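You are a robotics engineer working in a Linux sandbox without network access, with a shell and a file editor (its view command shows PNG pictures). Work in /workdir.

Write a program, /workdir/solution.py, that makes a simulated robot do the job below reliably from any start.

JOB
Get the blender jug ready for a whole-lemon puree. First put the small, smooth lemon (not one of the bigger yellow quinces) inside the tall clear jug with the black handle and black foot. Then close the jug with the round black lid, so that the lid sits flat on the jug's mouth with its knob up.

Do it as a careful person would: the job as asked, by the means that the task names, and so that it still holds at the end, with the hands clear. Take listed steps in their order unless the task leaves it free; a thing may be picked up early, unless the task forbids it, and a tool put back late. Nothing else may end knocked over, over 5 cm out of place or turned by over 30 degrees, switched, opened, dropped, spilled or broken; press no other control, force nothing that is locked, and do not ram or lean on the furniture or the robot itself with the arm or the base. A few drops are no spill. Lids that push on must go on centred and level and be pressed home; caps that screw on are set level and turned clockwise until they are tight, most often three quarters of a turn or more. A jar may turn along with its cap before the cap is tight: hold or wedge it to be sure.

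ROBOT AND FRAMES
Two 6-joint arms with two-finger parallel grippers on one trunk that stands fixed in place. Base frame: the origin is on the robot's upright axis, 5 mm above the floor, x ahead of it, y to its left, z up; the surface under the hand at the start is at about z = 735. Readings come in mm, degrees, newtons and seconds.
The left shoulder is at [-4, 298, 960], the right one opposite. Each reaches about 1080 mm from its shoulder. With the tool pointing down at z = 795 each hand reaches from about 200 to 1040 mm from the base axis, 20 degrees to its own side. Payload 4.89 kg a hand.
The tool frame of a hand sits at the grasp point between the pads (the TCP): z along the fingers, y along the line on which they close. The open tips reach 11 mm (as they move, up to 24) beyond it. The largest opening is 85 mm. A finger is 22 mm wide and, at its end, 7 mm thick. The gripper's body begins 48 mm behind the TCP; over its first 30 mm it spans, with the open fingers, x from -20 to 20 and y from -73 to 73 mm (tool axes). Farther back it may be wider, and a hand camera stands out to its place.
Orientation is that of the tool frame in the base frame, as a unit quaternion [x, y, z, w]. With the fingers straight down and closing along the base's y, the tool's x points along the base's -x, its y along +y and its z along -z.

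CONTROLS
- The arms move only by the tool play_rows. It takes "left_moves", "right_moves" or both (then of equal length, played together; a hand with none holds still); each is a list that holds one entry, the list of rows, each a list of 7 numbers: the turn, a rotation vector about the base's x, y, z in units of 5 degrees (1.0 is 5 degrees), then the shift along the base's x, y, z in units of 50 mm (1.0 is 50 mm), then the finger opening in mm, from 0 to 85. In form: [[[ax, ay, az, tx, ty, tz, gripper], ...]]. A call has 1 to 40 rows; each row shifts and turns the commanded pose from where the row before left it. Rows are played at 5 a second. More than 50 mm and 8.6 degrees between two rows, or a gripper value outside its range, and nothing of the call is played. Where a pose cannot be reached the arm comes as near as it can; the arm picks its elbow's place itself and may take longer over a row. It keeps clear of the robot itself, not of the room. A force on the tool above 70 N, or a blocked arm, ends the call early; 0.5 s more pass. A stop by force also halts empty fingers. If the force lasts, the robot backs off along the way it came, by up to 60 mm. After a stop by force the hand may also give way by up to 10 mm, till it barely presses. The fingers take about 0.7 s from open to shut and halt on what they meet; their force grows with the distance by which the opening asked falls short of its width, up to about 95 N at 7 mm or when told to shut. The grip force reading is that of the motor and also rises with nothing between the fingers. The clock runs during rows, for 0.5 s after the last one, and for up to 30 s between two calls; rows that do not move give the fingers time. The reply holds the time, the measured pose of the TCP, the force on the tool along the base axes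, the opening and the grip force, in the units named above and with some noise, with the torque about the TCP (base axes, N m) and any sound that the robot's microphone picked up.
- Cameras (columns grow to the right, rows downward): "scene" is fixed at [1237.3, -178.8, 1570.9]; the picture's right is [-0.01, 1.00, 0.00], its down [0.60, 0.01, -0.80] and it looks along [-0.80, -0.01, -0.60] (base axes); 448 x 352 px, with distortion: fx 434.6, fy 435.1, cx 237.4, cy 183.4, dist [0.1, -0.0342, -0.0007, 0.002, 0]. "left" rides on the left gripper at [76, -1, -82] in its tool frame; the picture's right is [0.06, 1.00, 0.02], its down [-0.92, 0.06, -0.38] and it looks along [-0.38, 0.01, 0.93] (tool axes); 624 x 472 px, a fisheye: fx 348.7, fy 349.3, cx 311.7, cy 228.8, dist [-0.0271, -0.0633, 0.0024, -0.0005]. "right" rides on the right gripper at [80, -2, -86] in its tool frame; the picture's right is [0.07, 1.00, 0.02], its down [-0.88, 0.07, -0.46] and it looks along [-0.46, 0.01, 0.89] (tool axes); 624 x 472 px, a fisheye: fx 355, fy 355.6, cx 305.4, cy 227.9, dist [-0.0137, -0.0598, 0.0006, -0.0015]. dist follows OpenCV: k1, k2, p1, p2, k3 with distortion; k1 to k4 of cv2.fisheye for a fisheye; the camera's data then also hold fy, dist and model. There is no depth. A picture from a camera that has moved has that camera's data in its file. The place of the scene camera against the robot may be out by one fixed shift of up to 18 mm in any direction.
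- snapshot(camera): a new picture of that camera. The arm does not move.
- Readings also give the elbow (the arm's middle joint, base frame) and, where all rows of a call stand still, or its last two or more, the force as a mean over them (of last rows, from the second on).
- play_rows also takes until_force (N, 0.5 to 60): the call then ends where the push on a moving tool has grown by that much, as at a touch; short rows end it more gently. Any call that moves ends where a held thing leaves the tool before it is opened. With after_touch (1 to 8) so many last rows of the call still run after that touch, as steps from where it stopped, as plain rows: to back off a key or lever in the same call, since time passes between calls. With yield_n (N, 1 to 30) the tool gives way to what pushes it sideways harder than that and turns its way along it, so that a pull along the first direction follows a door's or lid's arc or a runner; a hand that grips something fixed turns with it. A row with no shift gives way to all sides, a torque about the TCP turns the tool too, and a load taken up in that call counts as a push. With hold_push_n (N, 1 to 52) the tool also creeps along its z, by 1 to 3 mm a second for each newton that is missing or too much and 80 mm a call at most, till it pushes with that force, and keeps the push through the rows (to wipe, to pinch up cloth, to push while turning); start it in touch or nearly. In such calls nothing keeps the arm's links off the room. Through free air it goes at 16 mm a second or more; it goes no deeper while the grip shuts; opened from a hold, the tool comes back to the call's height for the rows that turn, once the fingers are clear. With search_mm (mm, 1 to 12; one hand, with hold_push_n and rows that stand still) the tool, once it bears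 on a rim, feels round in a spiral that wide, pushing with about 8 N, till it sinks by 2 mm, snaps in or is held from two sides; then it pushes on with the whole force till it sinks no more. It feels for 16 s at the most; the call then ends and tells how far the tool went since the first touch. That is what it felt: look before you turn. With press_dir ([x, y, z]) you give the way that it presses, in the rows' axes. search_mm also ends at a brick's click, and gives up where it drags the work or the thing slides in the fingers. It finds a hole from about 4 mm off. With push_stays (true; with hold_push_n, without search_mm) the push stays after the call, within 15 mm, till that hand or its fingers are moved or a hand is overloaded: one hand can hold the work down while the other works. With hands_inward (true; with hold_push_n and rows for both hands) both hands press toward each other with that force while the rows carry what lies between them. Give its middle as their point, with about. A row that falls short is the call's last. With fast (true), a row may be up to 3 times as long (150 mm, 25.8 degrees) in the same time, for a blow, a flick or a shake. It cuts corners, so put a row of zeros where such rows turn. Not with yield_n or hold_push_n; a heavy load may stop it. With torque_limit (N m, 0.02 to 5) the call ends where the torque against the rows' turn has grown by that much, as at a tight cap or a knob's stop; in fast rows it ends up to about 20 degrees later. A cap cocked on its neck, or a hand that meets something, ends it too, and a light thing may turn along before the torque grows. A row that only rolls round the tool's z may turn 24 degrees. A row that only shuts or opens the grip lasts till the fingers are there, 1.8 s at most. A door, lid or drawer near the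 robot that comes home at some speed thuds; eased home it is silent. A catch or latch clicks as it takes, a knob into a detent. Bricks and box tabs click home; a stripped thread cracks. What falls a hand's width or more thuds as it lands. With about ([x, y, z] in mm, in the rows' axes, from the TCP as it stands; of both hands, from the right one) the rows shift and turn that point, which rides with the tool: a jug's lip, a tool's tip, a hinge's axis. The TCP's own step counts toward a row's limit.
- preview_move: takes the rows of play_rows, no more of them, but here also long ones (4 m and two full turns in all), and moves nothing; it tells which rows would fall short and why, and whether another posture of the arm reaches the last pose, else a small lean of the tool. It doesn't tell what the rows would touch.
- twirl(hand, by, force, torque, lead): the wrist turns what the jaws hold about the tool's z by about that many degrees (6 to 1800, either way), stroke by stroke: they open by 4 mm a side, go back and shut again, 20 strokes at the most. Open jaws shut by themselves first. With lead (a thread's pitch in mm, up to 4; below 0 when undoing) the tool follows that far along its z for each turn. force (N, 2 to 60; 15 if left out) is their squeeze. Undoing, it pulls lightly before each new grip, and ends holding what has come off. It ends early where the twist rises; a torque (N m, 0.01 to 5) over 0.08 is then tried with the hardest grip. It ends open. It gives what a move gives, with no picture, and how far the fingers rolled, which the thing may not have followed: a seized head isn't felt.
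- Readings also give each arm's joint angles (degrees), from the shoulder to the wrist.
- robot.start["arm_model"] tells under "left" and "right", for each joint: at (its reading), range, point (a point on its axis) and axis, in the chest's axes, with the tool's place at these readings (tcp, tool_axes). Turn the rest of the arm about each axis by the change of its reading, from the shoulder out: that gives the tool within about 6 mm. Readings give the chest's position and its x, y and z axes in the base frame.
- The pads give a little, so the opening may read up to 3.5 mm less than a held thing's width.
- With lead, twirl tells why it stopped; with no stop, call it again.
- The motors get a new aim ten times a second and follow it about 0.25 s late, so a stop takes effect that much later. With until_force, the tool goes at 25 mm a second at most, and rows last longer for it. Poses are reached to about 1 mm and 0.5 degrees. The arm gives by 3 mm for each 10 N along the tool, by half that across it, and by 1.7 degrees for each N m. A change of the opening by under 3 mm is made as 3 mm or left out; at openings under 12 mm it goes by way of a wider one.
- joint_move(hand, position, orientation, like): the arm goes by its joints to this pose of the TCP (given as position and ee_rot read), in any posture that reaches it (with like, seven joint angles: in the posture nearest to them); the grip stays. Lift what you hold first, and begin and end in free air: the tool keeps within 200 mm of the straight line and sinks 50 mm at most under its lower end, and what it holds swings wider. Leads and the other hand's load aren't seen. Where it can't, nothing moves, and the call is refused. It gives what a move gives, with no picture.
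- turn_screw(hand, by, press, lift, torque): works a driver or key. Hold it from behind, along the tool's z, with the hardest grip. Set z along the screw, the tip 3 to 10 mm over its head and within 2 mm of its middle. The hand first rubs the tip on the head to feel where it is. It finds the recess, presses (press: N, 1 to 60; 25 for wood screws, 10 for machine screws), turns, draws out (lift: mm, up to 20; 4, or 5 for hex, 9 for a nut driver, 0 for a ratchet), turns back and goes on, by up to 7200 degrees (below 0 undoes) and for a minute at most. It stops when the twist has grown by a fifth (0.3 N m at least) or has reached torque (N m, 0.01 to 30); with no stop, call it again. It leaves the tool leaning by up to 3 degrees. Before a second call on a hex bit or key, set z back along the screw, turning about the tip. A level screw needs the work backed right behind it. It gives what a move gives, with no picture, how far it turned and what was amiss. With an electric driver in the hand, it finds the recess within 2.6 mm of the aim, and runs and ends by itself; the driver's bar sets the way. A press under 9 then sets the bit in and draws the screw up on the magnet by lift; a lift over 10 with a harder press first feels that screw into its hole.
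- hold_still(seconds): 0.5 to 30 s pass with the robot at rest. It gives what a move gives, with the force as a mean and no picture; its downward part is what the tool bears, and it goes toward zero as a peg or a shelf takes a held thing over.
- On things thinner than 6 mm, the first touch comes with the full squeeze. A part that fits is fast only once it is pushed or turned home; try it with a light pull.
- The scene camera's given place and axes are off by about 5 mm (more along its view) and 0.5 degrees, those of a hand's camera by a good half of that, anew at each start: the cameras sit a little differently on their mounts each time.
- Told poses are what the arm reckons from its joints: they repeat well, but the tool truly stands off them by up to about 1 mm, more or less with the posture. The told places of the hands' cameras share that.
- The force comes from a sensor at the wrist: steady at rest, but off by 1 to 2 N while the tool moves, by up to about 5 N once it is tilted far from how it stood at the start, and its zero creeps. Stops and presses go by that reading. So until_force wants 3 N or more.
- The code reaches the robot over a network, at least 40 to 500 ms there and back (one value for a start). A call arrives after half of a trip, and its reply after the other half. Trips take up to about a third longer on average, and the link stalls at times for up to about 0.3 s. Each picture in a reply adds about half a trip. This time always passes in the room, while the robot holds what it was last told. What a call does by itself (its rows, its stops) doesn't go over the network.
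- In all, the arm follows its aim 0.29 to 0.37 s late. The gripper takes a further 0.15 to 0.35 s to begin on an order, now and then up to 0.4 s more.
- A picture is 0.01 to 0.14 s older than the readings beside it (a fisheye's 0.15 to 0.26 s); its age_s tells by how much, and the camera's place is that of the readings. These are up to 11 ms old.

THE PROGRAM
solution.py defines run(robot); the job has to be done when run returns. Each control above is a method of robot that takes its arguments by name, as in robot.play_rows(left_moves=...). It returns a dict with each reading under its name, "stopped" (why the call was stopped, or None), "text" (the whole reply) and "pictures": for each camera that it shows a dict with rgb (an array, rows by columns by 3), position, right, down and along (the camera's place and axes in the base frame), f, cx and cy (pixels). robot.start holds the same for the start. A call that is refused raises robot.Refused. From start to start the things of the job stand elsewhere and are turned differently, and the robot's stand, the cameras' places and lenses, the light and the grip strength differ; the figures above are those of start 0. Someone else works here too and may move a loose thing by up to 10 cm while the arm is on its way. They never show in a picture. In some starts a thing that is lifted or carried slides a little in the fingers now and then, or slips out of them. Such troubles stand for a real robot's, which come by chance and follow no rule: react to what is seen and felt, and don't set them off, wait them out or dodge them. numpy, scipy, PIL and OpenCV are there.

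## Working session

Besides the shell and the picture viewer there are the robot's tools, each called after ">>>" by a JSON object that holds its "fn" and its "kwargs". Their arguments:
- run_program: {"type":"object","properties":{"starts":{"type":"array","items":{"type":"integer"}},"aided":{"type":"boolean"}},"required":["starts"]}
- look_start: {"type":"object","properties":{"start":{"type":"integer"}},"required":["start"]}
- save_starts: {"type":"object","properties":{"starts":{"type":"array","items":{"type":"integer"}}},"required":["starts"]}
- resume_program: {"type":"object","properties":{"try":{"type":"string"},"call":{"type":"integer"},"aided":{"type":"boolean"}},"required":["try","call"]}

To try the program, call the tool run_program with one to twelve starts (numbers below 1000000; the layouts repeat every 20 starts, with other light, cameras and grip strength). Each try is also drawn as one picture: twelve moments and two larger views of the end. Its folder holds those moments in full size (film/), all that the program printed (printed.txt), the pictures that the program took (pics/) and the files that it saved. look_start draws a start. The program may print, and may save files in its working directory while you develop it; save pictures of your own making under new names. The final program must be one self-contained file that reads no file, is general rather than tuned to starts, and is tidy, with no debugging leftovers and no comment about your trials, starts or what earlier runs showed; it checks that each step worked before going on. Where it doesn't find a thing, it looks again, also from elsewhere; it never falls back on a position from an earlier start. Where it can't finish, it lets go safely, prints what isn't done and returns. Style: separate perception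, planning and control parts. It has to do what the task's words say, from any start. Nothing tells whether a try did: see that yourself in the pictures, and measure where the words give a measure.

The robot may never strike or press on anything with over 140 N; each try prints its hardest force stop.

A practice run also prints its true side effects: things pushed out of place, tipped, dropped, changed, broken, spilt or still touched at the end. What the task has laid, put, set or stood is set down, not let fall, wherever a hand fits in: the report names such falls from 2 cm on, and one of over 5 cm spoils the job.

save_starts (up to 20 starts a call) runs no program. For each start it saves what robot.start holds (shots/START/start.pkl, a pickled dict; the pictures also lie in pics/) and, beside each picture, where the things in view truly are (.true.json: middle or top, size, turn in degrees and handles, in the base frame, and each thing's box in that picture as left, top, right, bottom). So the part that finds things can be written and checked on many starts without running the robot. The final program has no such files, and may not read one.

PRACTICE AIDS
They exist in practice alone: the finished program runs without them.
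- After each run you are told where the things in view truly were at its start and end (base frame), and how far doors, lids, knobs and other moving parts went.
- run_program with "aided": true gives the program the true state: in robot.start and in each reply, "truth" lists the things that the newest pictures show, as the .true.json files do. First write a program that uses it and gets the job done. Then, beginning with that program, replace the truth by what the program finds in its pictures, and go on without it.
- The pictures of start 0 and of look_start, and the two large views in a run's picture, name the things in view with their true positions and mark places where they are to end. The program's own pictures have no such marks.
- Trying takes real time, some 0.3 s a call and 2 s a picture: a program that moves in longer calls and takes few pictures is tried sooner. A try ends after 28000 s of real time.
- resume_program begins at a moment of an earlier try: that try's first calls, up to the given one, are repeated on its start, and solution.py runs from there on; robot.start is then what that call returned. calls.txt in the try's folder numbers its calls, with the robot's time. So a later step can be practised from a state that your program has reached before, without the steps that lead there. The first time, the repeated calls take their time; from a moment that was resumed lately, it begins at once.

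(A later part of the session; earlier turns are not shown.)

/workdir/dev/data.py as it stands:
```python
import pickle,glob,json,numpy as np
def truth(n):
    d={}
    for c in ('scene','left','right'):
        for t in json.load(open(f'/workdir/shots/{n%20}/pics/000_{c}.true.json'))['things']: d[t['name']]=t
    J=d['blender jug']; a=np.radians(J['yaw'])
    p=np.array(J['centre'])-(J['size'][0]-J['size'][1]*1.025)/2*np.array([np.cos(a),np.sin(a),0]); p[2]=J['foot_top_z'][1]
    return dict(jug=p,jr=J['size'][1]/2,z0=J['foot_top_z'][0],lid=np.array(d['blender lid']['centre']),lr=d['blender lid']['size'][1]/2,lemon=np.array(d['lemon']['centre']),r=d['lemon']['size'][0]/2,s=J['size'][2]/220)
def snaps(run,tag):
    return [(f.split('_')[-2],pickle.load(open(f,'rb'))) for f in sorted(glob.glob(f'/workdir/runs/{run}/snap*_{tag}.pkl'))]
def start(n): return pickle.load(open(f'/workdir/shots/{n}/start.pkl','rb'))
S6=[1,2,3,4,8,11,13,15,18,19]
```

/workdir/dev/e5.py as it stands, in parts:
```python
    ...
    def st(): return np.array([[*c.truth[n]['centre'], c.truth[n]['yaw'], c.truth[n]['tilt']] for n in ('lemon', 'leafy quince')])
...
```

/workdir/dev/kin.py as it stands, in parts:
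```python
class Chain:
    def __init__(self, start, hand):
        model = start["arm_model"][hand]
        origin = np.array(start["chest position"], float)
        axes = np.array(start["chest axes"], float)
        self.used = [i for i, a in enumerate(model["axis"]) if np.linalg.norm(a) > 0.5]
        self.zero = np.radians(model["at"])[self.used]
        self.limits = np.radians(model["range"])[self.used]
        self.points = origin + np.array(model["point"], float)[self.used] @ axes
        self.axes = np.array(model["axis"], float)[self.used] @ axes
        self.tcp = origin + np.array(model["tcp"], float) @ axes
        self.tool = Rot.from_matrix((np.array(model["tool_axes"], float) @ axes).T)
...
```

View /workdir/v/a.jpg

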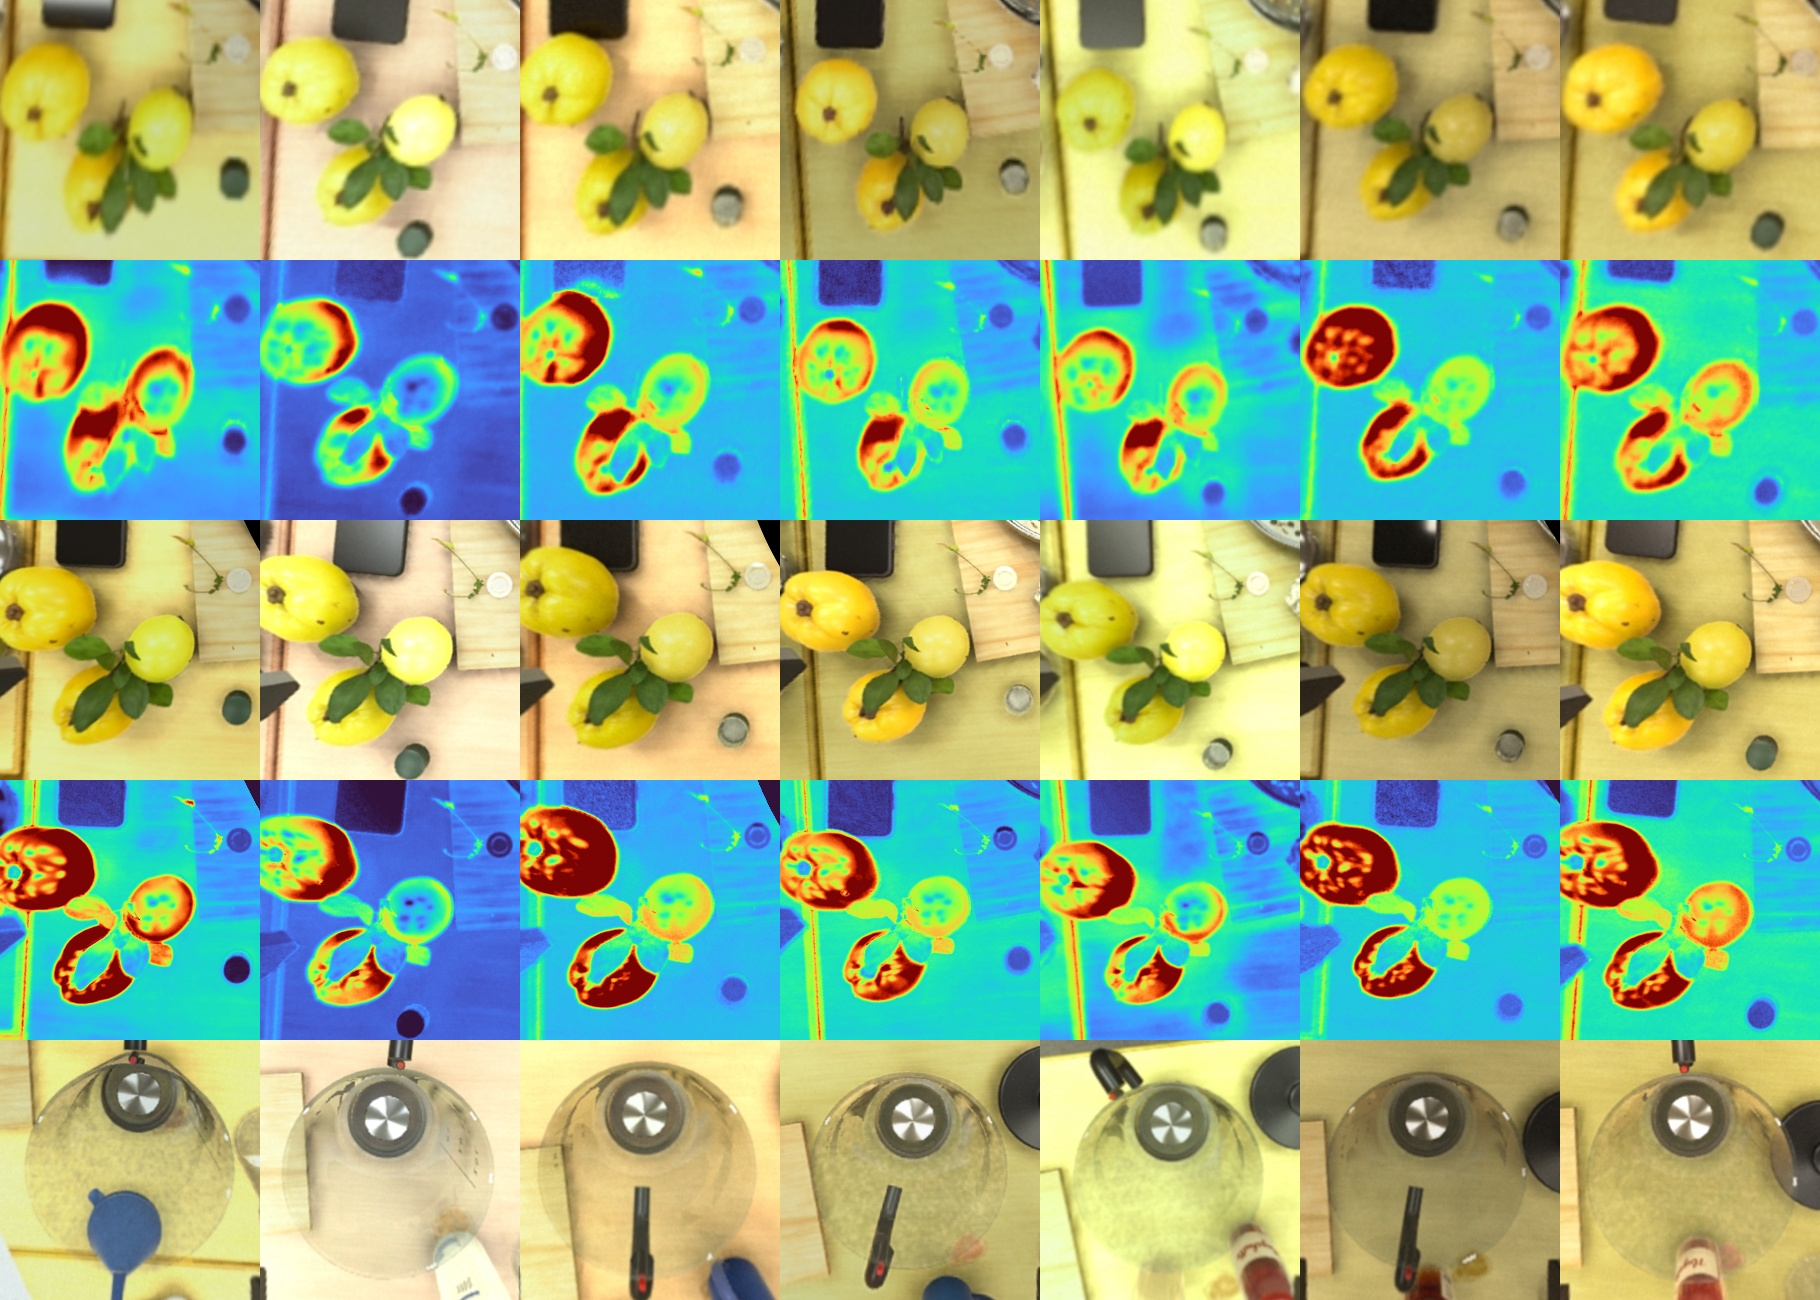

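```bash
cd /workdir; mkdir -p src; cat > src/a_head.py <<'EOF'
"""Put the lemon into the blender jug, then close the jug with its lid.

Lengths are in mm, angles in degrees and forces in N, all in the base frame
unless a name or a docstring says otherwise.
"""
from dataclasses import dataclass, field, replace
from functools import cached_property

import cv2
import numpy as np
from scipy import ndimage
from scipy.optimize import least_squares
from scipy.spatial import cKDTree
from scipy.spatial.transform import Rotation

HANDS = ("left", "right")
UP = np.array([0.0, 0.0, 1.0])
FULL_OPENING = 85.0

# Proportions of the things. They only say where to start looking and feeling.
LID_EDGE_HEIGHT = 0.22   # the lid's edge above its underside, in lid radii
LID_HEIGHT = 0.54        # the knob's top above the underside, in lid radii
LID_PLUG_DEPTH = 0.17    # the part that enters the mouth, in lid radii
KNOB_WIDTH = 0.73        # in lid radii
MOUTH_RADIUS = 0.94      # in lid radii
JUG_HEIGHT = 2.84        # in lid radii
FOOT_RADIUS = 0.60       # in lid radii
FOOT_HEIGHT = 0.33       # in lid radii
LEMON_RADII = (23.0, 38.0)


def unit(vectors):
    vectors = np.asarray(vectors, float)
    return vectors / np.maximum(np.linalg.norm(vectors, axis=-1, keepdims=True), 1e-9)


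def heading(azimuth):
    """Level unit vector(s) at the given azimuth(s)."""
    angle = np.radians(azimuth)
    return np.stack([np.cos(angle), np.sin(angle), np.zeros_like(angle)], axis=-1)


def level_distance(a, b):
    return np.linalg.norm((np.asarray(a) - np.asarray(b))[..., :2], axis=-1)


def plane_axes(normal):
    """Two unit vectors (rows) across the normal."""
    first = unit(np.cross([0.0, 1.0, 0.0], normal))
    return np.array([first, np.cross(normal, first)])


def box_points(xs, ys, zs):
    return np.stack(np.meshgrid(xs, ys, zs, indexing="ij"), axis=-1).reshape(-1, 3).astype(float)


@dataclass
class Pose:
    position: np.ndarray
    rotation: Rotation

    def to_base(self, points):
        return self.position + self.rotation.apply(np.array(points, float))

    def to_tool(self, points):
        return self.rotation.inv().apply(np.asarray(points, float) - self.position)

    def shifted(self, shift):
        return Pose(self.position + shift, self.rotation)

    def offset(self, tool_shift):
        return Pose(self.to_base(tool_shift), self.rotation)


def tip_reach(opening):
    """How far the finger tips stand out beyond the TCP; they swing on an arc."""
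    return float(np.interp(opening, [0, 30, 50, 70, 85], [24, 23.5, 21.5, 17, 11]))


EOF
cat > src/b_perception.py <<'EOF'
# ----------------------------------------------------------------------------
# Perception
# ----------------------------------------------------------------------------

class View:
    """A picture with its camera model. Layers are looked up by points in space."""

    def __init__(self, picture):
        self.rgb = cv2.GaussianBlur(np.asarray(picture["rgb"], np.float32), (0, 0), 0.7)
        self.position = np.array(picture["position"], float)
        self.axes = unit([picture["right"], picture["down"], picture["along"]])
        self.focal = np.array([picture["f"], picture.get("fy", picture["f"])])
        self.middle = np.array([picture["cx"], picture["cy"]])
        self.dist = np.r_[picture.get("dist", []), np.zeros(5)]
        self.fisheye = picture.get("model") == "fisheye"
        self.usable = np.ones(self.rgb.shape[:2], np.uint8)

    def project(self, points):
        """Pixels of the points, and whether they lie inside the lens's field."""
        local = (np.asarray(points, float) - self.position) @ self.axes.T
        across = np.maximum(np.hypot(local[..., 0], local[..., 1]), 1e-9)
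        angle = np.arctan2(across, local[..., 2])
        limit = 1.05 if self.fisheye else 0.75
        way = local[..., :2] / across[..., None]
        theta = np.minimum(angle, limit + 0.15)[..., None]
        if self.fisheye:
            ideal = way * theta * np.polyval([*self.dist[3::-1], 1], theta ** 2)
        else:
            k1, k2, p1, p2, k3 = self.dist[:5]
            flat, r2 = way * np.tan(theta), np.tan(theta) ** 2
            ideal = (flat * (np.polyval([k3, k2, k1, 1], r2) + 2 * (flat @ [p2, p1])[..., None])
                     + r2 * [p2, p1])
        return ideal * self.focal + self.middle, angle < limit

    def hide(self, points):
        """Rule out the part of the picture that a convex body covers."""
        hull = cv2.convexHull(np.round(self.project(points)[0]).astype(np.int32))
        cv2.fillConvexPoly(self.usable, hull, 0)
        cv2.polylines(self.usable, [hull], True, 0, 24)

    def hide_gripper(self, tool, opening):
        pad, tip = opening / 2, tip_reach(opening)
        for side in (-1, 1):
            finger = box_points([-11, 11], [side * pad, side * (pad + 8)], [tip, tip - 38])
            pivot = box_points([-15, 15], [side * (pad + 33)], [tip - 45, tip - 58])
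            root = box_points([-20, 20], [side * 8, side * 73], [-70])
            self.hide(tool.to_base(np.vstack([finger, pivot])))
            self.hide(tool.to_base(np.vstack([finger[1::2], pivot, root])))
        self.hide(tool.to_base(box_points([-20, 20], [-40, 0, 40], [-60, -80])))

    def sample(self, layer, points):
        """The named layer at the points, NaN where they are not in view."""
        pixels, in_field = self.project(points)
        shape = pixels.shape[:-1]
        pixels = pixels.astype(np.float32).reshape(-1, shape[-1], 2)
        image = getattr(self, layer)
        values = cv2.remap(image, pixels, None, cv2.INTER_LINEAR, borderMode=cv2.BORDER_REPLICATE)
        values = values.reshape(shape + image.shape[2:])
        usable = cv2.remap(self.usable, pixels, None, cv2.INTER_NEAREST).reshape(shape)
        values[(usable == 0) | ~in_field] = np.nan
        return values

    @cached_property
    def brightness(self):
        """About 1 on the light worktop, whatever the exposure."""
        value = self.rgb.max(axis=2)
        return value / np.float32(max(np.percentile(value, 88), 1.0))

    @cached_property
    def black(self):
        return np.clip((0.68 - self.brightness) / 0.25, 0, 1) * self.grey

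    @cached_property
    def grey(self):
        saturation = np.ptp(self.rgb, axis=2) / (self.rgb.max(axis=2) + 60)
        return np.clip((0.30 - saturation) / 0.14, 0, 1)

    @cached_property
    def steel(self):
        saturation = np.ptp(self.rgb, axis=2) / (self.rgb.max(axis=2) + 20)
        return np.clip((0.26 - saturation) / 0.1, 0, 1) * np.clip((self.brightness - 0.45) / 0.3, 0, 1)

    @cached_property
    def shade(self):
        """Steps up by the same amount behind tinted glass, on any background."""
        return -np.log(self.rgb.mean(axis=2) + 15)

    @cached_property
    def green(self):
        return np.maximum(np.log((self.rgb[..., 1] + 25) / (self.rgb[..., 0] + 25)) - 0.07, 0)

    @cached_property
    def yellow(self):
        ratio = np.log((self.rgb[..., :2].min(axis=2) + 25) / (self.rgb[..., 2] + 25))
        return np.clip(ratio - 3.5 * self.green, -0.1, 1.3)


@dataclass
class Disc:
    """A circle in space: the lid's edge or the jug's mouth."""
    centre: np.ndarray
    radius: float
    slope: np.ndarray = field(default_factory=lambda: np.zeros(2))
    support: float = 0.0

    @property
    def normal(self):
        return unit([*self.slope, 1.0])

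    @property
    def tilt(self):
        return np.degrees(np.arctan(np.linalg.norm(self.slope)))

    def outline(self, eye, count=120):
        outward = heading(np.arange(count) * 360 / count)[:, :2] @ plane_axes(self.normal)
        return self.centre + self.radius * outward, outward

    def misfit(self, eye, rays):
        depth = (self.centre - eye) @ self.normal / (rays @ self.normal)
        return np.linalg.norm(eye + depth[:, None] * rays - self.centre, axis=1) - self.radius

    def changed(self, change):
        return Disc(self.centre + change[:3], self.radius + change[3], self.slope + change[4:])


@dataclass
class Ball:
    """A fruit."""
    centre: np.ndarray
    radius: float
    support: float = 0.0

    def outline(self, eye, count=72):
        sight = self.centre - eye
        ratio = min(self.radius ** 2 / (sight @ sight), 0.9)
        outward = heading(np.arange(count) * 360 / count)[:, :2] @ plane_axes(unit(sight))
        return self.centre - ratio * sight + self.radius * np.sqrt(1 - ratio) * outward, outward

    def misfit(self, eye, rays):
        return np.linalg.norm(np.cross(rays, self.centre - eye), axis=1) - self.radius

    def changed(self, change):
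        return Ball(self.centre + change[:3], self.radius + change[3])


@dataclass(frozen=True)
class Edge:
    """How an outline shows: a layer that is higher inside by at least a step."""
    layer: str
    step: float
    roughness: float


LID_EDGE = Edge("shade", 0.15, 0.8)
GLASS_EDGE = Edge("shade", 0.02, 0.8)
FRUIT_EDGE = Edge("yellow", 0.07, 1.3)


def edge_rays(view, shape, edge, reach):
    """Rays to the steps found across the shape's outline, and how many places were in view."""
    points, outward = shape.outline(view.position)
    pixel = np.linalg.norm(shape.centre - view.position) / view.focal[0]
    count = int(np.ceil(max(2 * reach / pixel, 4))) + 3
    offsets = np.arange(-count, count + 1) * pixel / 2
    along = unit(np.roll(points, 1, axis=0) - np.roll(points, -1, axis=0))
    probes = points[:, None] + offsets[:, None] * outward[:, None]
    profile = np.mean([view.sample(edge.layer, probes + k * pixel * along[:, None])
                       for k in (-1.5, 0, 1.5)], axis=0)
    seen = ~np.isnan(profile).any(axis=1)
    steps, offsets = profile[seen, :-6] - profile[seen, 6:], offsets[3:-3]
    best = np.argmax(steps, axis=1)
    rows, inner = np.arange(len(best)), np.clip(best, 1, len(offsets) - 2)
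    before, peak, after = (steps[rows, inner + k] for k in (-1, 0, 1))
    place = offsets[inner] + pixel / 4 * (before - after) / np.minimum(before - 2 * peak + after, -1e-6)
    found = (best == inner) & (peak > edge.step)
    hits = points[seen] + place[:, None] * outward[seen]
    return unit(hits[found] - view.position), int(seen.sum())


def fit_outline(shape, views, edge, leeway, reaches=(6.0, 3.0, 2.0)):
    """Fit a shape to its outline in the views. Leeway says how sure each parameter already is."""
    leeway = np.asarray(leeway, float)
    scales = [max(edge.roughness, 0.8 * np.linalg.norm(shape.centre - v.position) / v.focal[0])
              for v in views]
    change, fitted = np.zeros(len(leeway)), shape
    for reach in reaches:
        found = [edge_rays(view, fitted, edge, reach) for view in views]

        def misfits(candidate):
            return np.concatenate([candidate.misfit(view.position, rays) / scale
                                   for view, (rays, _), scale in zip(views, found, scales)])

        def residuals(trial):
            errors = misfits(shape.changed(trial * leeway))
            return np.r_[np.sign(errors) * np.sqrt(np.log1p(errors ** 2)), trial]

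        change = least_squares(residuals, change, max_nfev=30).x
        fitted = shape.changed(change * leeway)
    in_view = max(sum(count for _, count in found), 0.35 * len(shape.outline(views[0].position)[0]))
    return replace(fitted, support=float(np.sum(np.abs(misfits(fitted)) < 1.5) / in_view))


def search_circle(view, edge, centre, normal, radii, window):
    """The best circle in a plane within a window round the centre: (centre, radius, score)."""
    cell = max(1.0, np.linalg.norm(centre - view.position) / view.focal[0])
    half = int((window + max(radii)) / cell) + 3
    steps = np.arange(-half, half + 1) * cell
    grid = np.stack(np.meshgrid(steps, steps, indexing="ij"), axis=-1)
    points = centre + grid @ plane_axes(normal)
    image = ndimage.gaussian_filter(view.sample(edge.layer, points), 1.0, truncate=2.0)
    slopes = np.nan_to_num(np.array(np.gradient(image)))
    slopes /= np.linalg.norm(slopes, axis=0) + edge.step / 2
    distance = np.linalg.norm(grid, axis=-1)
    best = (centre, radii[0], -1.0)
    for radius in radii:
        crop = slice(half - int(radius / cell) - 2, half + int(radius / cell) + 3)
        ring = np.maximum(1 - np.abs(distance[crop, crop] - radius) / cell, 0)
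        kernel = -unit(grid[crop, crop]) * (ring / ring.sum())[..., None]
        score = sum(cv2.filter2D(slopes[k], -1, kernel[..., k], borderType=cv2.BORDER_CONSTANT)
                    for k in range(2))
        score[distance > window] = -1
        at = np.unravel_index(np.argmax(score), score.shape)
        if score[at] > best[2]:
            best = (points[at], float(radius), float(score[at]))
    return best


class PlanView:
    """A level grid on which the layers of several views are merged."""

    def __init__(self, low, high, cell):
        self.cell = cell
        xs, ys = (np.arange(a, b, cell) for a, b in zip(low[:2], high[:2]))
        self.points = box_points(xs, ys, [0]).reshape(len(xs), len(ys), 3)

    def merge(self, views, layer, height):
        """The layer at that height; steep and near views count most. NaN where unseen."""
        points = self.points + height * UP
        total, weights = 0.0, 0.0
        for view in views:
            values = view.sample(layer, points)
            distance = np.linalg.norm(points - view.position, axis=-1)
            weight = ~np.isnan(values) * ((view.position[2] - height) / distance) ** 4 / distance
            total, weights = total + weight * np.nan_to_num(values), weights + weight
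        return np.where(weights > 0, total / np.maximum(weights, 1e-30), np.nan)

    def ring_mean(self, image, inner, outer):
        steps = np.arange(-int(outer / self.cell), int(outer / self.cell) + 1) * self.cell
        distance = np.hypot(steps[:, None], steps)
        kernel = ((distance >= inner) & (distance <= outer)).astype(float)
        seen = cv2.filter2D(1.0 - np.isnan(image), -1, kernel)
        return cv2.filter2D(np.nan_to_num(image), -1, kernel) / np.maximum(seen, 0.6 * kernel.sum())

    def peaks(self, score, height, spacing, least):
        """Local maxima as (point, score), best first."""
        tops = (score == ndimage.maximum_filter(score, int(2 * spacing / self.cell))) & (score > least)
        return sorted(zip(self.points[tops] + height * UP, score[tops]), key=lambda peak: -peak[1])


def worktop_plan():
    return PlanView((150, -900), (1200, 900), 5.0)


def best_views(views, shape, count):
    """The views that show the shape most fully and steeply."""
    def quality(view):
        seen = np.mean(~np.isnan(view.sample("shade", shape.outline(view.position)[0])))
        return seen ** 3 * unit(view.position - shape.centre)[2]
    return sorted(views, key=quality, reverse=True)[:count]


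def inside_values(view, shape, layer, extent=0.85):
    """The layer's values over the face of a shape."""
    points, _ = shape.outline(view.position)
    middle = points.mean(axis=0)
    shares = extent * np.sqrt(np.linspace(0.01, 1, 24))
    values = view.sample(layer, middle + shares[:, None, None] * (points - middle))
    values = values[~np.isnan(values)]
    return values if len(values) else np.zeros(1)


def is_lid(views, disc):
    return (disc.support > 0.55 and 55 < disc.radius < 95
            and max(inside_values(view, disc, "black").mean() for view in views) > 0.7)


def find_lid(views, heights):
    """Sweep level planes through the views for the plainest black disc."""
    plan, guesses = worktop_plan(), []
    for height in heights:
        black = plan.merge(views, "black", height)
        for radius in (63.0, 71.0, 79.0):
            score = plan.ring_mean(black, 0, radius - 4) - plan.ring_mean(black, radius + 4, radius + 22)
            guesses += [(value, Disc(point, radius)) for point, value in plan.peaks(score, height, 60, 0.4)]
    guesses.sort(key=lambda guess: -guess[0])
    tried, lids = [], []
    for value, guess in guesses:
        if len(tried) < 6 and all(np.linalg.norm(guess.centre - other) > 50 for other in tried):
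            tried.append(guess.centre)
            nearest = best_views(views, guess, 4)
            disc = fit_outline(guess, nearest, LID_EDGE, [30, 30, 40, 15, 0, 0], (14.0, 8.0, 4.0))
            if is_lid(nearest, disc):
                lids.append((value * disc.support, disc))
    return max(lids, key=lambda lid: lid[0])[1] if lids else None


def find_jug_feet(views, worktop, lid_radius):
    """Places, best first, where a black ring with a steel middle stands on the worktop."""
    plan, height, radius = worktop_plan(), worktop + FOOT_HEIGHT * lid_radius, FOOT_RADIUS * lid_radius
    black, steel = (plan.merge(views, layer, height) for layer in ("black", "steel"))
    ring = plan.ring_mean(black, 0.65 * radius, 0.95 * radius) - plan.ring_mean(black, 1.3 * radius, 1.7 * radius)
    hub = plan.ring_mean(steel, 0, 0.55 * radius) - plan.ring_mean(steel, 0.75 * radius, 1.5 * radius)
    score = np.maximum(ring, 0) * (0.15 + np.maximum(hub, 0))
    return plan.peaks(score, height, 60, 0.04)[:3]


def measure_disc(views, guess, edge, window):
    """Place, height and size of a level circle from views taken side by side."""
    radii = np.arange(0.82 * guess.radius, 1.18 * guess.radius, 1.0)
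    circles = [search_circle(view, edge, guess.centre, UP, radii, window) for view in views]
    centre, radius = cross_circles(views, circles)
    if abs(centre[2] - guess.centre[2]) > 60:
        return replace(guess, support=0.0)
    return fit_outline(Disc(centre, radius), views, edge, [10, 10, 15, 5, 0, 0], (2.5, 1.5))


def cross_circles(views, circles):
    """The centre where the sights to the circles cross, and the radius at that distance."""
    across = [np.eye(3) - np.outer(*[unit(circle[0] - view.position)] * 2) for view, circle in zip(views, circles)]
    centre = np.linalg.lstsq(sum(across), sum(a @ view.position for a, view in zip(across, views)), rcond=None)[0]
    radii = [radius * np.linalg.norm(centre - view.position) / np.linalg.norm(point - view.position)
             for view, (point, radius, _) in zip(views, circles)]
    return centre, float(np.median(radii))


def track_disc(view, disc, edge, window=130.0):
    """Where a level circle of known height and size is now."""
    centre, _, _ = search_circle(view, edge, disc.centre, UP, disc.radius * np.array([0.98, 1, 1.02]), window)
    found = fit_outline(Disc(centre, disc.radius), [view], edge, [10, 10, 0, 1, 0, 0], (2.5, 1.5))
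    return replace(found, radius=disc.radius)


def blemish(view, ball):
    """The share of a fruit's face that is dark, as a calyx or leaves are."""
    values = inside_values(view, ball, "brightness", 0.8)
    return float(np.mean(values < 0.62 * np.percentile(values, 80)))


def find_fruit(views, worktop, plan):
    """Round yellow things that lie on the worktop."""
    height, fruit = worktop + 32.0, []
    yellow = plan.merge(views, "yellow", height)
    score = plan.ring_mean(yellow, 0, 24) - np.nanmedian(yellow)
    for point, _ in plan.peaks(score, height, 22, 0.1)[:24]:
        view = best_views(views, Ball(point, 36.0), 1)[0]
        centre, radius, _ = search_circle(view, FRUIT_EDGE, point, unit(view.position - point),
                                          np.arange(20.0, 50.0, 1.5), 24.0)
        ball = fit_outline(Ball(centre, radius), [view], FRUIT_EDGE, [10, 10, 0, 5], (4.0, 3.0))
        sight = ball.centre - view.position
        scale = (view.position[2] - worktop) / (-sight[2] + ball.radius)
        fruit.append(Ball(view.position + scale * sight, scale * ball.radius, ball.support))
    fruit.sort(key=lambda ball: -ball.support)
    return [ball for i, ball in enumerate(fruit) if ball.support > 0.45
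            and all(level_distance(ball.centre, other.centre) > 25 for other in fruit[:i])]


def measure_ball(views, guess):
    """Place and size of a fruit from views taken side by side."""
    radii = np.arange(0.7 * guess.radius, 1.5 * guess.radius, 1.0)
    circles = [search_circle(view, FRUIT_EDGE, guess.centre, unit(view.position - guess.centre), radii, 25.0)
               for view in views]
    centre, radius = cross_circles(views, circles)
    if np.linalg.norm(centre - guess.centre) > 80:
        return replace(guess, support=0.0)
    return fit_outline(Ball(centre, radius), views, FRUIT_EDGE, [10, 10, 15, 5], (4.0, 3.0))


EOF
cat > dev/t1.py <<'EOF'
import sys,time; sys.path.insert(0,'/workdir/dev')
from data import *
exec(open('/workdir/src/a_head.py').read()+open('/workdir/src/b_perception.py').read())
np.set_printoptions(precision=1,suppress=True)
def mk(h,pic,st):
    v=View(pic); v.hide_gripper(Pose(np.array(st[h+'_position']),Rotation.from_quat(st[h+'_ee_rot'])),st[h+'_opening']); return v
def sv(run,tag): return [mk(h,d['pic'],d['state']) for h,d in snaps(run,tag)]
if __name__=='__main__':
  for s in S6:
    T=truth(s); st=start(s); run=f'006_start{s}'
    views=[mk(h,st['pictures'][h],st) for h in HANDS]+sv(run,'survey')
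    H=max(st['left_position'][2],st['right_position'][2]); t=time.time()
    lid=find_lid(views,np.arange(H-640,H-300,20.))
    z0=lid.centre[2]-LID_EDGE_HEIGHT*lid.radius
    print(s,'lid',lid.centre-T['lid'],round(lid.radius-T['lr'],1),round(lid.support,2),'z0',round(z0-T['z0'],1),'t',round(time.time()-t,1),'feet',[(int(level_distance(p,T['jug'])),round(float(v),2)) for p,v in find_jug_feet(views,z0,lid.radius)])
    fr=find_fruit(views,z0,worktop_plan())
    print('   fruit',' '.join('(%d,%d r%.0f s%.2f b%.2f)'%(*(b.centre-T['lemon'])[:2],b.radius/T['s'],b.support,blemish(best_views(views,b,1)[0],b)) for b in fr))
    p=find_jug_feet(views,z0,lid.radius)[0][0]; J=sv(run,'jug')
    m=measure_disc(J[:2],Disc(np.r_[p[:2],z0+JUG_HEIGHT*lid.radius],MOUTH_RADIUS*lid.radius),GLASS_EDGE,40); m2=track_disc(J[2],m,GLASS_EDGE)
    b=min(fr,key=lambda b:np.linalg.norm(b.centre-T['lemon'])); b=measure_ball(sv(run,'lem')[:2],b)
    print('   mouth',m.centre-T['jug'],round(m.radius-T['jr'],1),round(m.support,2),'track',m2.centre-m.centre,round(m2.support,2),'lemon',b.centre-T['lemon'],round(b.radius-T['r'],1),round(b.support,2),round(time.time()-t,1))
EOF
python3 dev/t1.py
```

```text
1 lid [-1.9  0.7 -0.4] 1.6 0.82 z0 3.7 t 1.9 feet [(5, 0.29), (623, 0.24), (819, 0.12)]
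   fruit (-48,-111 r43 s0.75 b0.01) (51,-71 r24 s0.72 b0.02) (-264,128 r21 s0.71 b0.07) (-3,0 r35 s0.69 b0.03) (123,1196 r23 s0.68 b0.00) (-320,-35 r28 s0.68 b0.20) (-268,43 r21 s0.65 b0.35) (-235,-528 r27 s0.53 b0.21) (103,-173 r19 s0.50 b0.00) (-22,-210 r26 s0.47 b0.00) (-300,350 r39 s0.46 b0.15)
   mouth [-3.  -0.7  1.9] 1.7 0.65 track [0.6 0.2 0. ] 0.82 lemon [-3.3 -0.4  0.9] 0.9 0.67 3.9
2 lid [-4.1  0.6 -1.9] 2.4 0.72 z0 1.6 t 1.9 feet [(1, 0.27), (779, 0.12), (503, 0.1)]
   fruit (-52,-105 r41 s0.94 b0.02) (194,1299 r36 s0.92 b0.01) (0,2 r36 s0.79 b0.01) (-293,120 r23 s0.76 b0.15) (-99,-299 r20 s0.76 b0.01) (53,-59 r36 s0.75 b0.46) (216,1030 r26 s0.58 b0.08) (-367,-71 r17 s0.56 b0.00) (-303,33 r25 s0.54 b0.37) (355,1286 r42 s0.51 b0.00) (-272,1347 r18 s0.51 b0.00) (262,1111 r22 s0.50 b0.00) (-263,-435 r28 s0.47 b0.00) (-217,84 r22 s0.47 b0.09) (132,1191 r20 s0.46 b0.00) (319,1211 r38 s0.46 b0.15)
   mouth [ 1.9 -1.5  0.9] 1.3 0.89 track [ 0.1 -0.2  0. ] 0.99 lemon [-0.7 -0.1  4.8] 0.7 0.77 4.0
3 lid [-3.5 -2.  -1.3] 1.6 0.8 z0 2.5 t 2.0 feet [(6, 0.25), (498, 0.21), (683, 0.12)]
   fruit (-43,-84 r42 s0.96 b0.04) (101,1054 r40 s0.86 b0.03) (49,-52 r37 s0.85 b0.47) (147,1132 r37 s0.79 b0.03) (2,2 r34 s0.75 b0.04) (-303,-45 r26 s0.67 b0.14) (-250,110 r22 s0.67 b0.18) (-270,-504 r28 s0.51 b0.18) (470,-379 r38 s0.50 b0.00) (200,864 r31 s0.50 b0.16) (321,-117 r45 s0.49 b0.02) (-236,1157 r23 s0.46 b0.01)
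   mouth [-2.8  2.2  7.7] 3.3 0.42 track [ 3.9 -0.5  0. ] 0.62 lemon [ 1.5 -0.1 10.5] -0.0 0.83 4.0
4 lid [ 0.  -2.1 -2.7] 2.5 0.78 z0 0.9 t 1.9 feet [(6, 0.17), (786, 0.11), (584, 0.09)]
   fruit (-324,1282 r24 s0.85 b0.00) (-57,-110 r44 s0.83 b0.02) (55,-63 r36 s0.76 b0.51) (-297,111 r23 s0.71 b0.17) (2,-7 r34 s0.62 b0.03) (64,1207 r34 s0.60 b0.00) (-305,17 r25 s0.53 b0.38) (168,-341 r31 s0.53 b0.08) (-219,53 r21 s0.47 b0.03) (-348,1201 r18 s0.46 b0.00)
   mouth [-2.3 -2.8  5.8] 1.4 0.83 track [0.2 0.3 0. ] 0.82 lemon [-4.   1.5 10.8] 0.5 0.68 4.0
8 lid [-1.7  3.   0.3] 1.3 0.82 z0 4.1 t 1.8 feet [(4, 0.3), (545, 0.15), (730, 0.11)]
   fruit (176,-566 r18 s0.94 b0.39) (-36,-100 r42 s0.90 b0.02) (55,-48 r36 s0.88 b0.40) (23,1162 r36 s0.83 b0.02) (-15,1075 r39 s0.78 b0.02) (1,0 r36 s0.74 b0.04) (-267,88 r24 s0.68 b0.23) (-303,-66 r27 s0.65 b0.15) (-269,8 r24 s0.46 b0.39)
   mouth [-0.4 -1.7  0.5] 1.9 0.39 track [-0.7 -1.2  0. ] 0.58 lemon [-3.8  2.4 11.4] 0.3 0.81 3.9
11 lid [-1.2 -2.  -5.5] 2.6 0.78 z0 -2.4 t 1.9 feet [(4, 0.34), (572, 0.18), (750, 0.13)]
   fruit (206,1170 r36 s0.94 b0.04) (-41,-95 r41 s0.90 b0.04) (153,1088 r39 s0.88 b0.04) (49,-56 r35 s0.81 b0.48) (-233,111 r22 s0.78 b0.36) (0,0 r31 s0.75 b0.02) (163,1333 r31 s0.69 b0.00) (3,541 r21 s0.67 b0.00) (-240,36 r23 s0.56 b0.14) (6,-255 r20 s0.49 b0.00) (-215,1212 r21 s0.47 b0.00)
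   mouth [-20.4   4.6  13.5] -2.8 0.21 track [15.2 -4.3  0. ] 0.78 lemon [ 0.8 -0.7 -3. ] -0.3 0.86 3.9
13 lid [-4.7 -1.6  4.2] 1.4 0.79 z0 7.2 t 1.8 feet [(5, 0.34), (1269, 0.11), (727, 0.1)]
   fruit (57,-47 r36 s0.86 b0.42) (-27,-100 r42 s0.82 b0.02) (-5,1132 r37 s0.72 b0.01) (4,-1 r35 s0.72 b0.03) (191,-569 r18 s0.72 b0.14) (-257,75 r24 s0.65 b0.13) (177,1088 r55 s0.63 b0.01) (-42,1042 r35 s0.62 b0.00) (-287,-74 r26 s0.62 b0.13) (-167,-519 r26 s0.46 b0.16)
   mouth [ 2.2 -1.5  6.2] 1.5 0.83 track [0.1 0.3 0. ] 0.84 lemon [ 2.1 -0.8  7.4] 1.5 0.76 3.7
15 lid [-3.  -3.8 -6. ] 1.9 0.84 z0 -2.7 t 1.7 feet [(5, 0.19), (566, 0.16), (780, 0.13)]
   fruit (-45,-106 r41 s0.94 b0.03) (125,1155 r40 s0.86 b0.03) (177,1240 r38 s0.86 b0.03) (51,-61 r36 s0.83 b0.51) (45,486 r32 s0.78 b0.00) (-14,575 r20 s0.75 b0.00) (1,0 r35 s0.69 b0.04) (-275,121 r24 s0.64 b0.18) (196,1075 r28 s0.61 b0.00) (166,-120 r21 s0.56 b0.10) (-267,1278 r20 s0.50 b0.00) (-296,42 r28 s0.50 b0.55) (-334,-39 r28 s0.49 b0.19) (38,-256 r21 s0.49 b0.00) (267,-127 r18 s0.47 b0.03)
   mouth [ 2.4 -3.2 -4.2] 1.6 0.74 track [0.2 0.4 0. ] 0.73 lemon [-2.1 -2.3  2.2] 0.4 0.67 3.8
18 lid [-2.2 -2.3 -3.6] 1.5 0.79 z0 0.3 t 1.9 feet [(811, 0.14), (611, 0.09), (484, 0.09)]
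   fruit (-45,-102 r42 s0.86 b0.02) (193,1275 r37 s0.83 b0.00) (-279,125 r24 s0.75 b0.12) (58,-60 r36 s0.71 b0.50) (6,-2 r34 s0.71 b0.04) (139,1186 r40 s0.68 b0.01) (-141,-140 r22 s0.58 b0.04) (-262,1321 r19 s0.54 b0.02) (-291,35 r25 s0.50 b0.49) (311,-135 r18 s0.47 b0.03) (-230,-421 r20 s0.47 b0.03) (-342,-57 r19 s0.46 b0.01)
   mouth [ -37.8 -848.4   -4. ] -10.2 0.0 track [-127.9  -22.6    0. ] 0.0 lemon [ 4.1 -2.7  0.5] -0.0 0.73 3.7
19 lid [-4.6 -0.4 -0.7] 2.7 0.66 z0 1.9 t 2.0 feet [(4, 0.3), (506, 0.17), (674, 0.11)]
   fruit (-29,1140 r37 s1.00 b0.04) (50,-44 r35 s0.97 b0.42) (217,-566 r25 s0.97 b0.11) (-22,-102 r41 s0.93 b0.03) (-63,1053 r39 s0.92 b0.04) (-2,1 r35 s0.72 b0.04) (-268,64 r23 s0.62 b0.11) (-301,-83 r25 s0.61 b0.12) (112,1018 r53 s0.58 b0.08) (-274,-11 r22 s0.57 b0.51) (419,-461 r39 s0.53 b0.06) (-170,-358 r29 s0.46 b0.00)
   mouth [-3.1 -1.9  3. ] 1.4 0.85 track [0.2 0.  0. ] 0.91 lemon [-3.6  1.3  2.7] 0.1 0.8 4.0
```

```bash
cd /workdir
python3 - <<'EOF'
import sys; sys.path.insert(0,'dev')
from t1 import *
def top(v,c,half,n,layer='rgb'):
    g=np.linspace(-half,half,n); X,Y=np.meshgrid(g,g,indexing='ij'); return v.sample(layer,np.stack([X+c[0],Y+c[1],X*0+c[2]],-1))
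rows=[]
for s in (3,11,18):
    T=truth(s); run=f'006_start{s}'; r=[]
    for v in sv(run,'jug')[:2]:
        r.append(np.nan_to_num(top(v,T['jug'],90,300))[...,::-1])
    sh=top(sv(run,'jug')[0],T['jug'],90,300,'shade'); sh=np.nan_to_num(sh-np.nanmedian(sh)); r.append(np.clip(128-sh*400,0,255)[...,None].repeat(3,2))
    S=sv(run,'survey')
    r.append(np.nan_to_num(top(S[0],[*T['jug'][:2],T['z0']+25],120,300))[...,::-1])
    r.append(np.nan_to_num(top(S[2],T['lemon']+[130,1130,0],120,300))[...,::-1])
    r.append(cv2.resize(S[0].rgb*(0.5+0.5*S[0].usable[...,None])+(1-S[0].usable[...,None])*[80,0,0],(300,300))[...,::-1])
    rows.append(np.hstack(r))
cv2.imwrite('v/a.jpg',np.vstack(rows))
EOF
```

```text
[ WARN:0@0.599] global loadsave.cpp:1063 imwrite_ Unsupported depth image for selected encoder is fallbacked to CV_8U.
```

View /workdir/v/a.jpg

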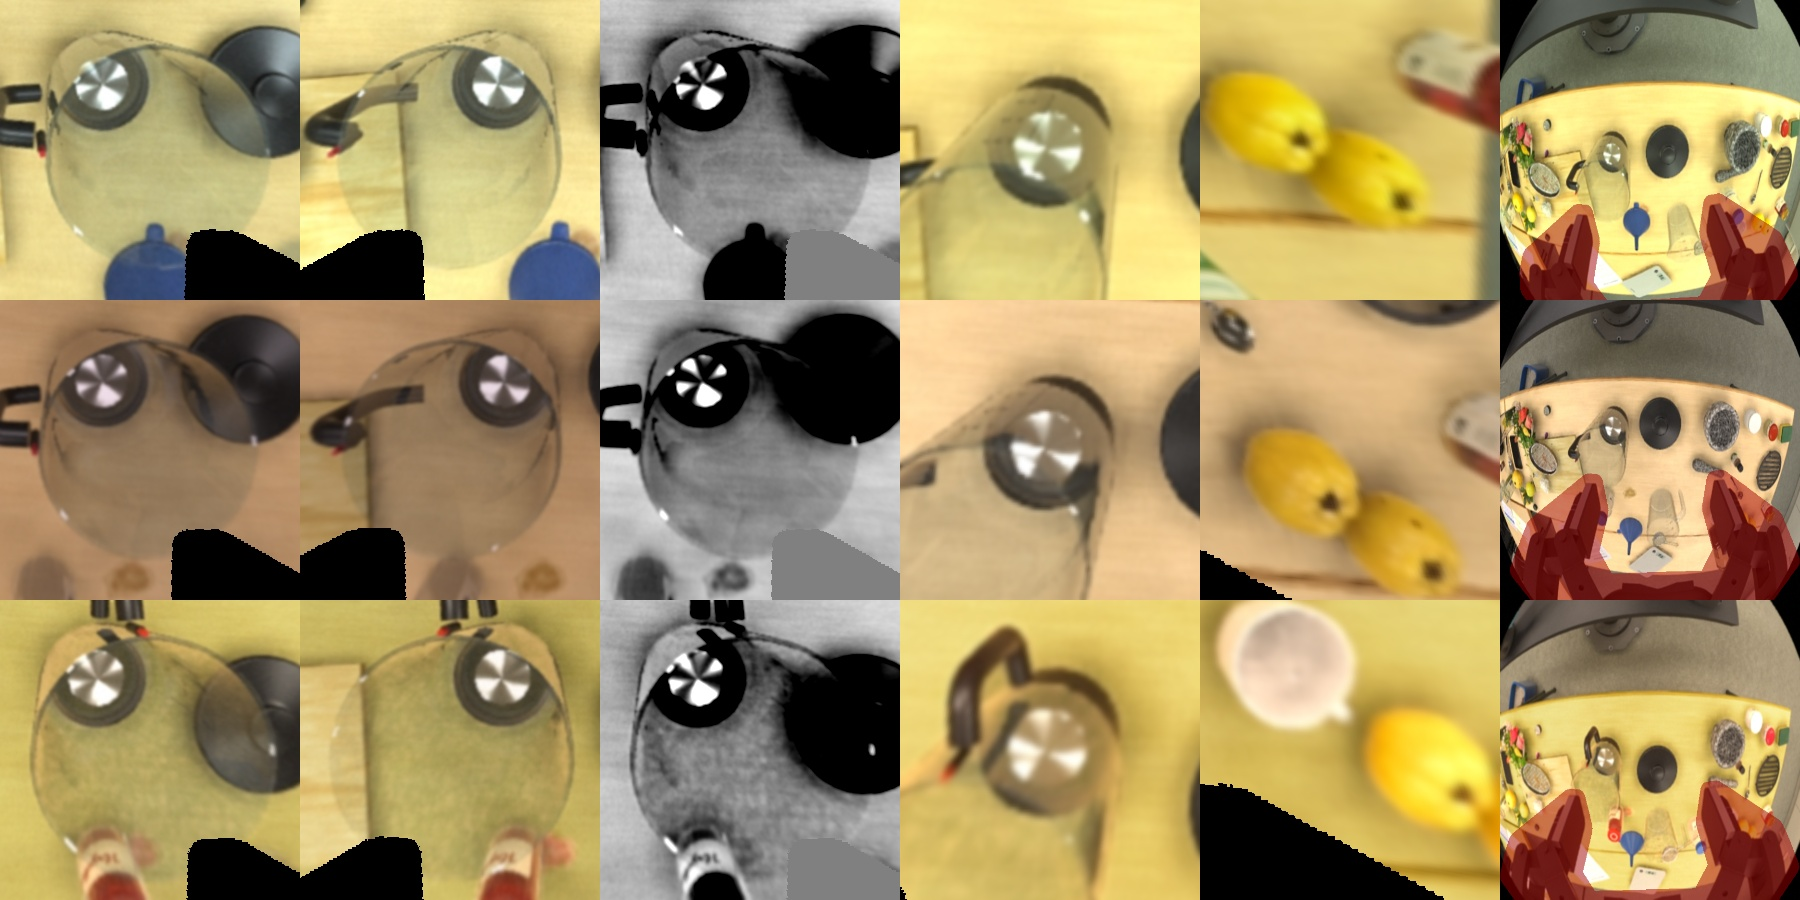

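```bash
cd /workdir; python3 - <<'EOF' 2>&1 | grep -v WARN
import sys; sys.path.insert(0,'dev')
from t1 import *
rows=[]
for s in (3,11,15,4):
    r=[]
    for k in (2,3):
        h,d=snaps(f'006_start{s}','survey')[k]; v=View(d['pic']); st=d['state']
        tool=Pose(np.array(st[h+'_position']),Rotation.from_quat(st[h+'_ee_rot']))
        print(s,h,tool.to_tool(v.position),st[h+'_opening'])
        for side in (-1,1):
            P=box_points([-11,11],[side*42.5,side*49.5],[11,-27]); uv=v.project(tool.to_base(P))[0]
            c=np.round(uv.mean(0)).astype(int); R=75; Z=3
            im=cv2.resize((255*(np.asarray(d['pic']['rgb'])/255.)**0.6).astype(np.uint8)[c[1]-R:c[1]+R-30,c[0]-R:c[0]+R,::-1],None,fx=Z,fy=Z,interpolation=cv2.INTER_CUBIC)
            for p in uv: cv2.circle(im,tuple(np.round((p-c+R+.5)*Z).astype(int)),3,(0,0,255),-1)
            r.append(im)
    rows.append(np.hstack(r))
cv2.imwrite('v/a.jpg',np.vstack(rows[:3]))
EOF
```

```text
3 left [ 84.   -0.2 -81.9] 85.2
3 right [ 77.7  -2.4 -82.6] 85.2
11 left [ 79.2  -1.3 -84.9] 85.2
11 right [ 75.4   5.9 -80.8] 85.2
15 left [ 77.4  -2.5 -84. ] 85.0
15 right [ 76.1  -2.2 -82.3] 85.0
4 left [ 78.   -3.3 -85.2] 85.3
4 right [ 77.7  -4.6 -80.3] 85.3
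```

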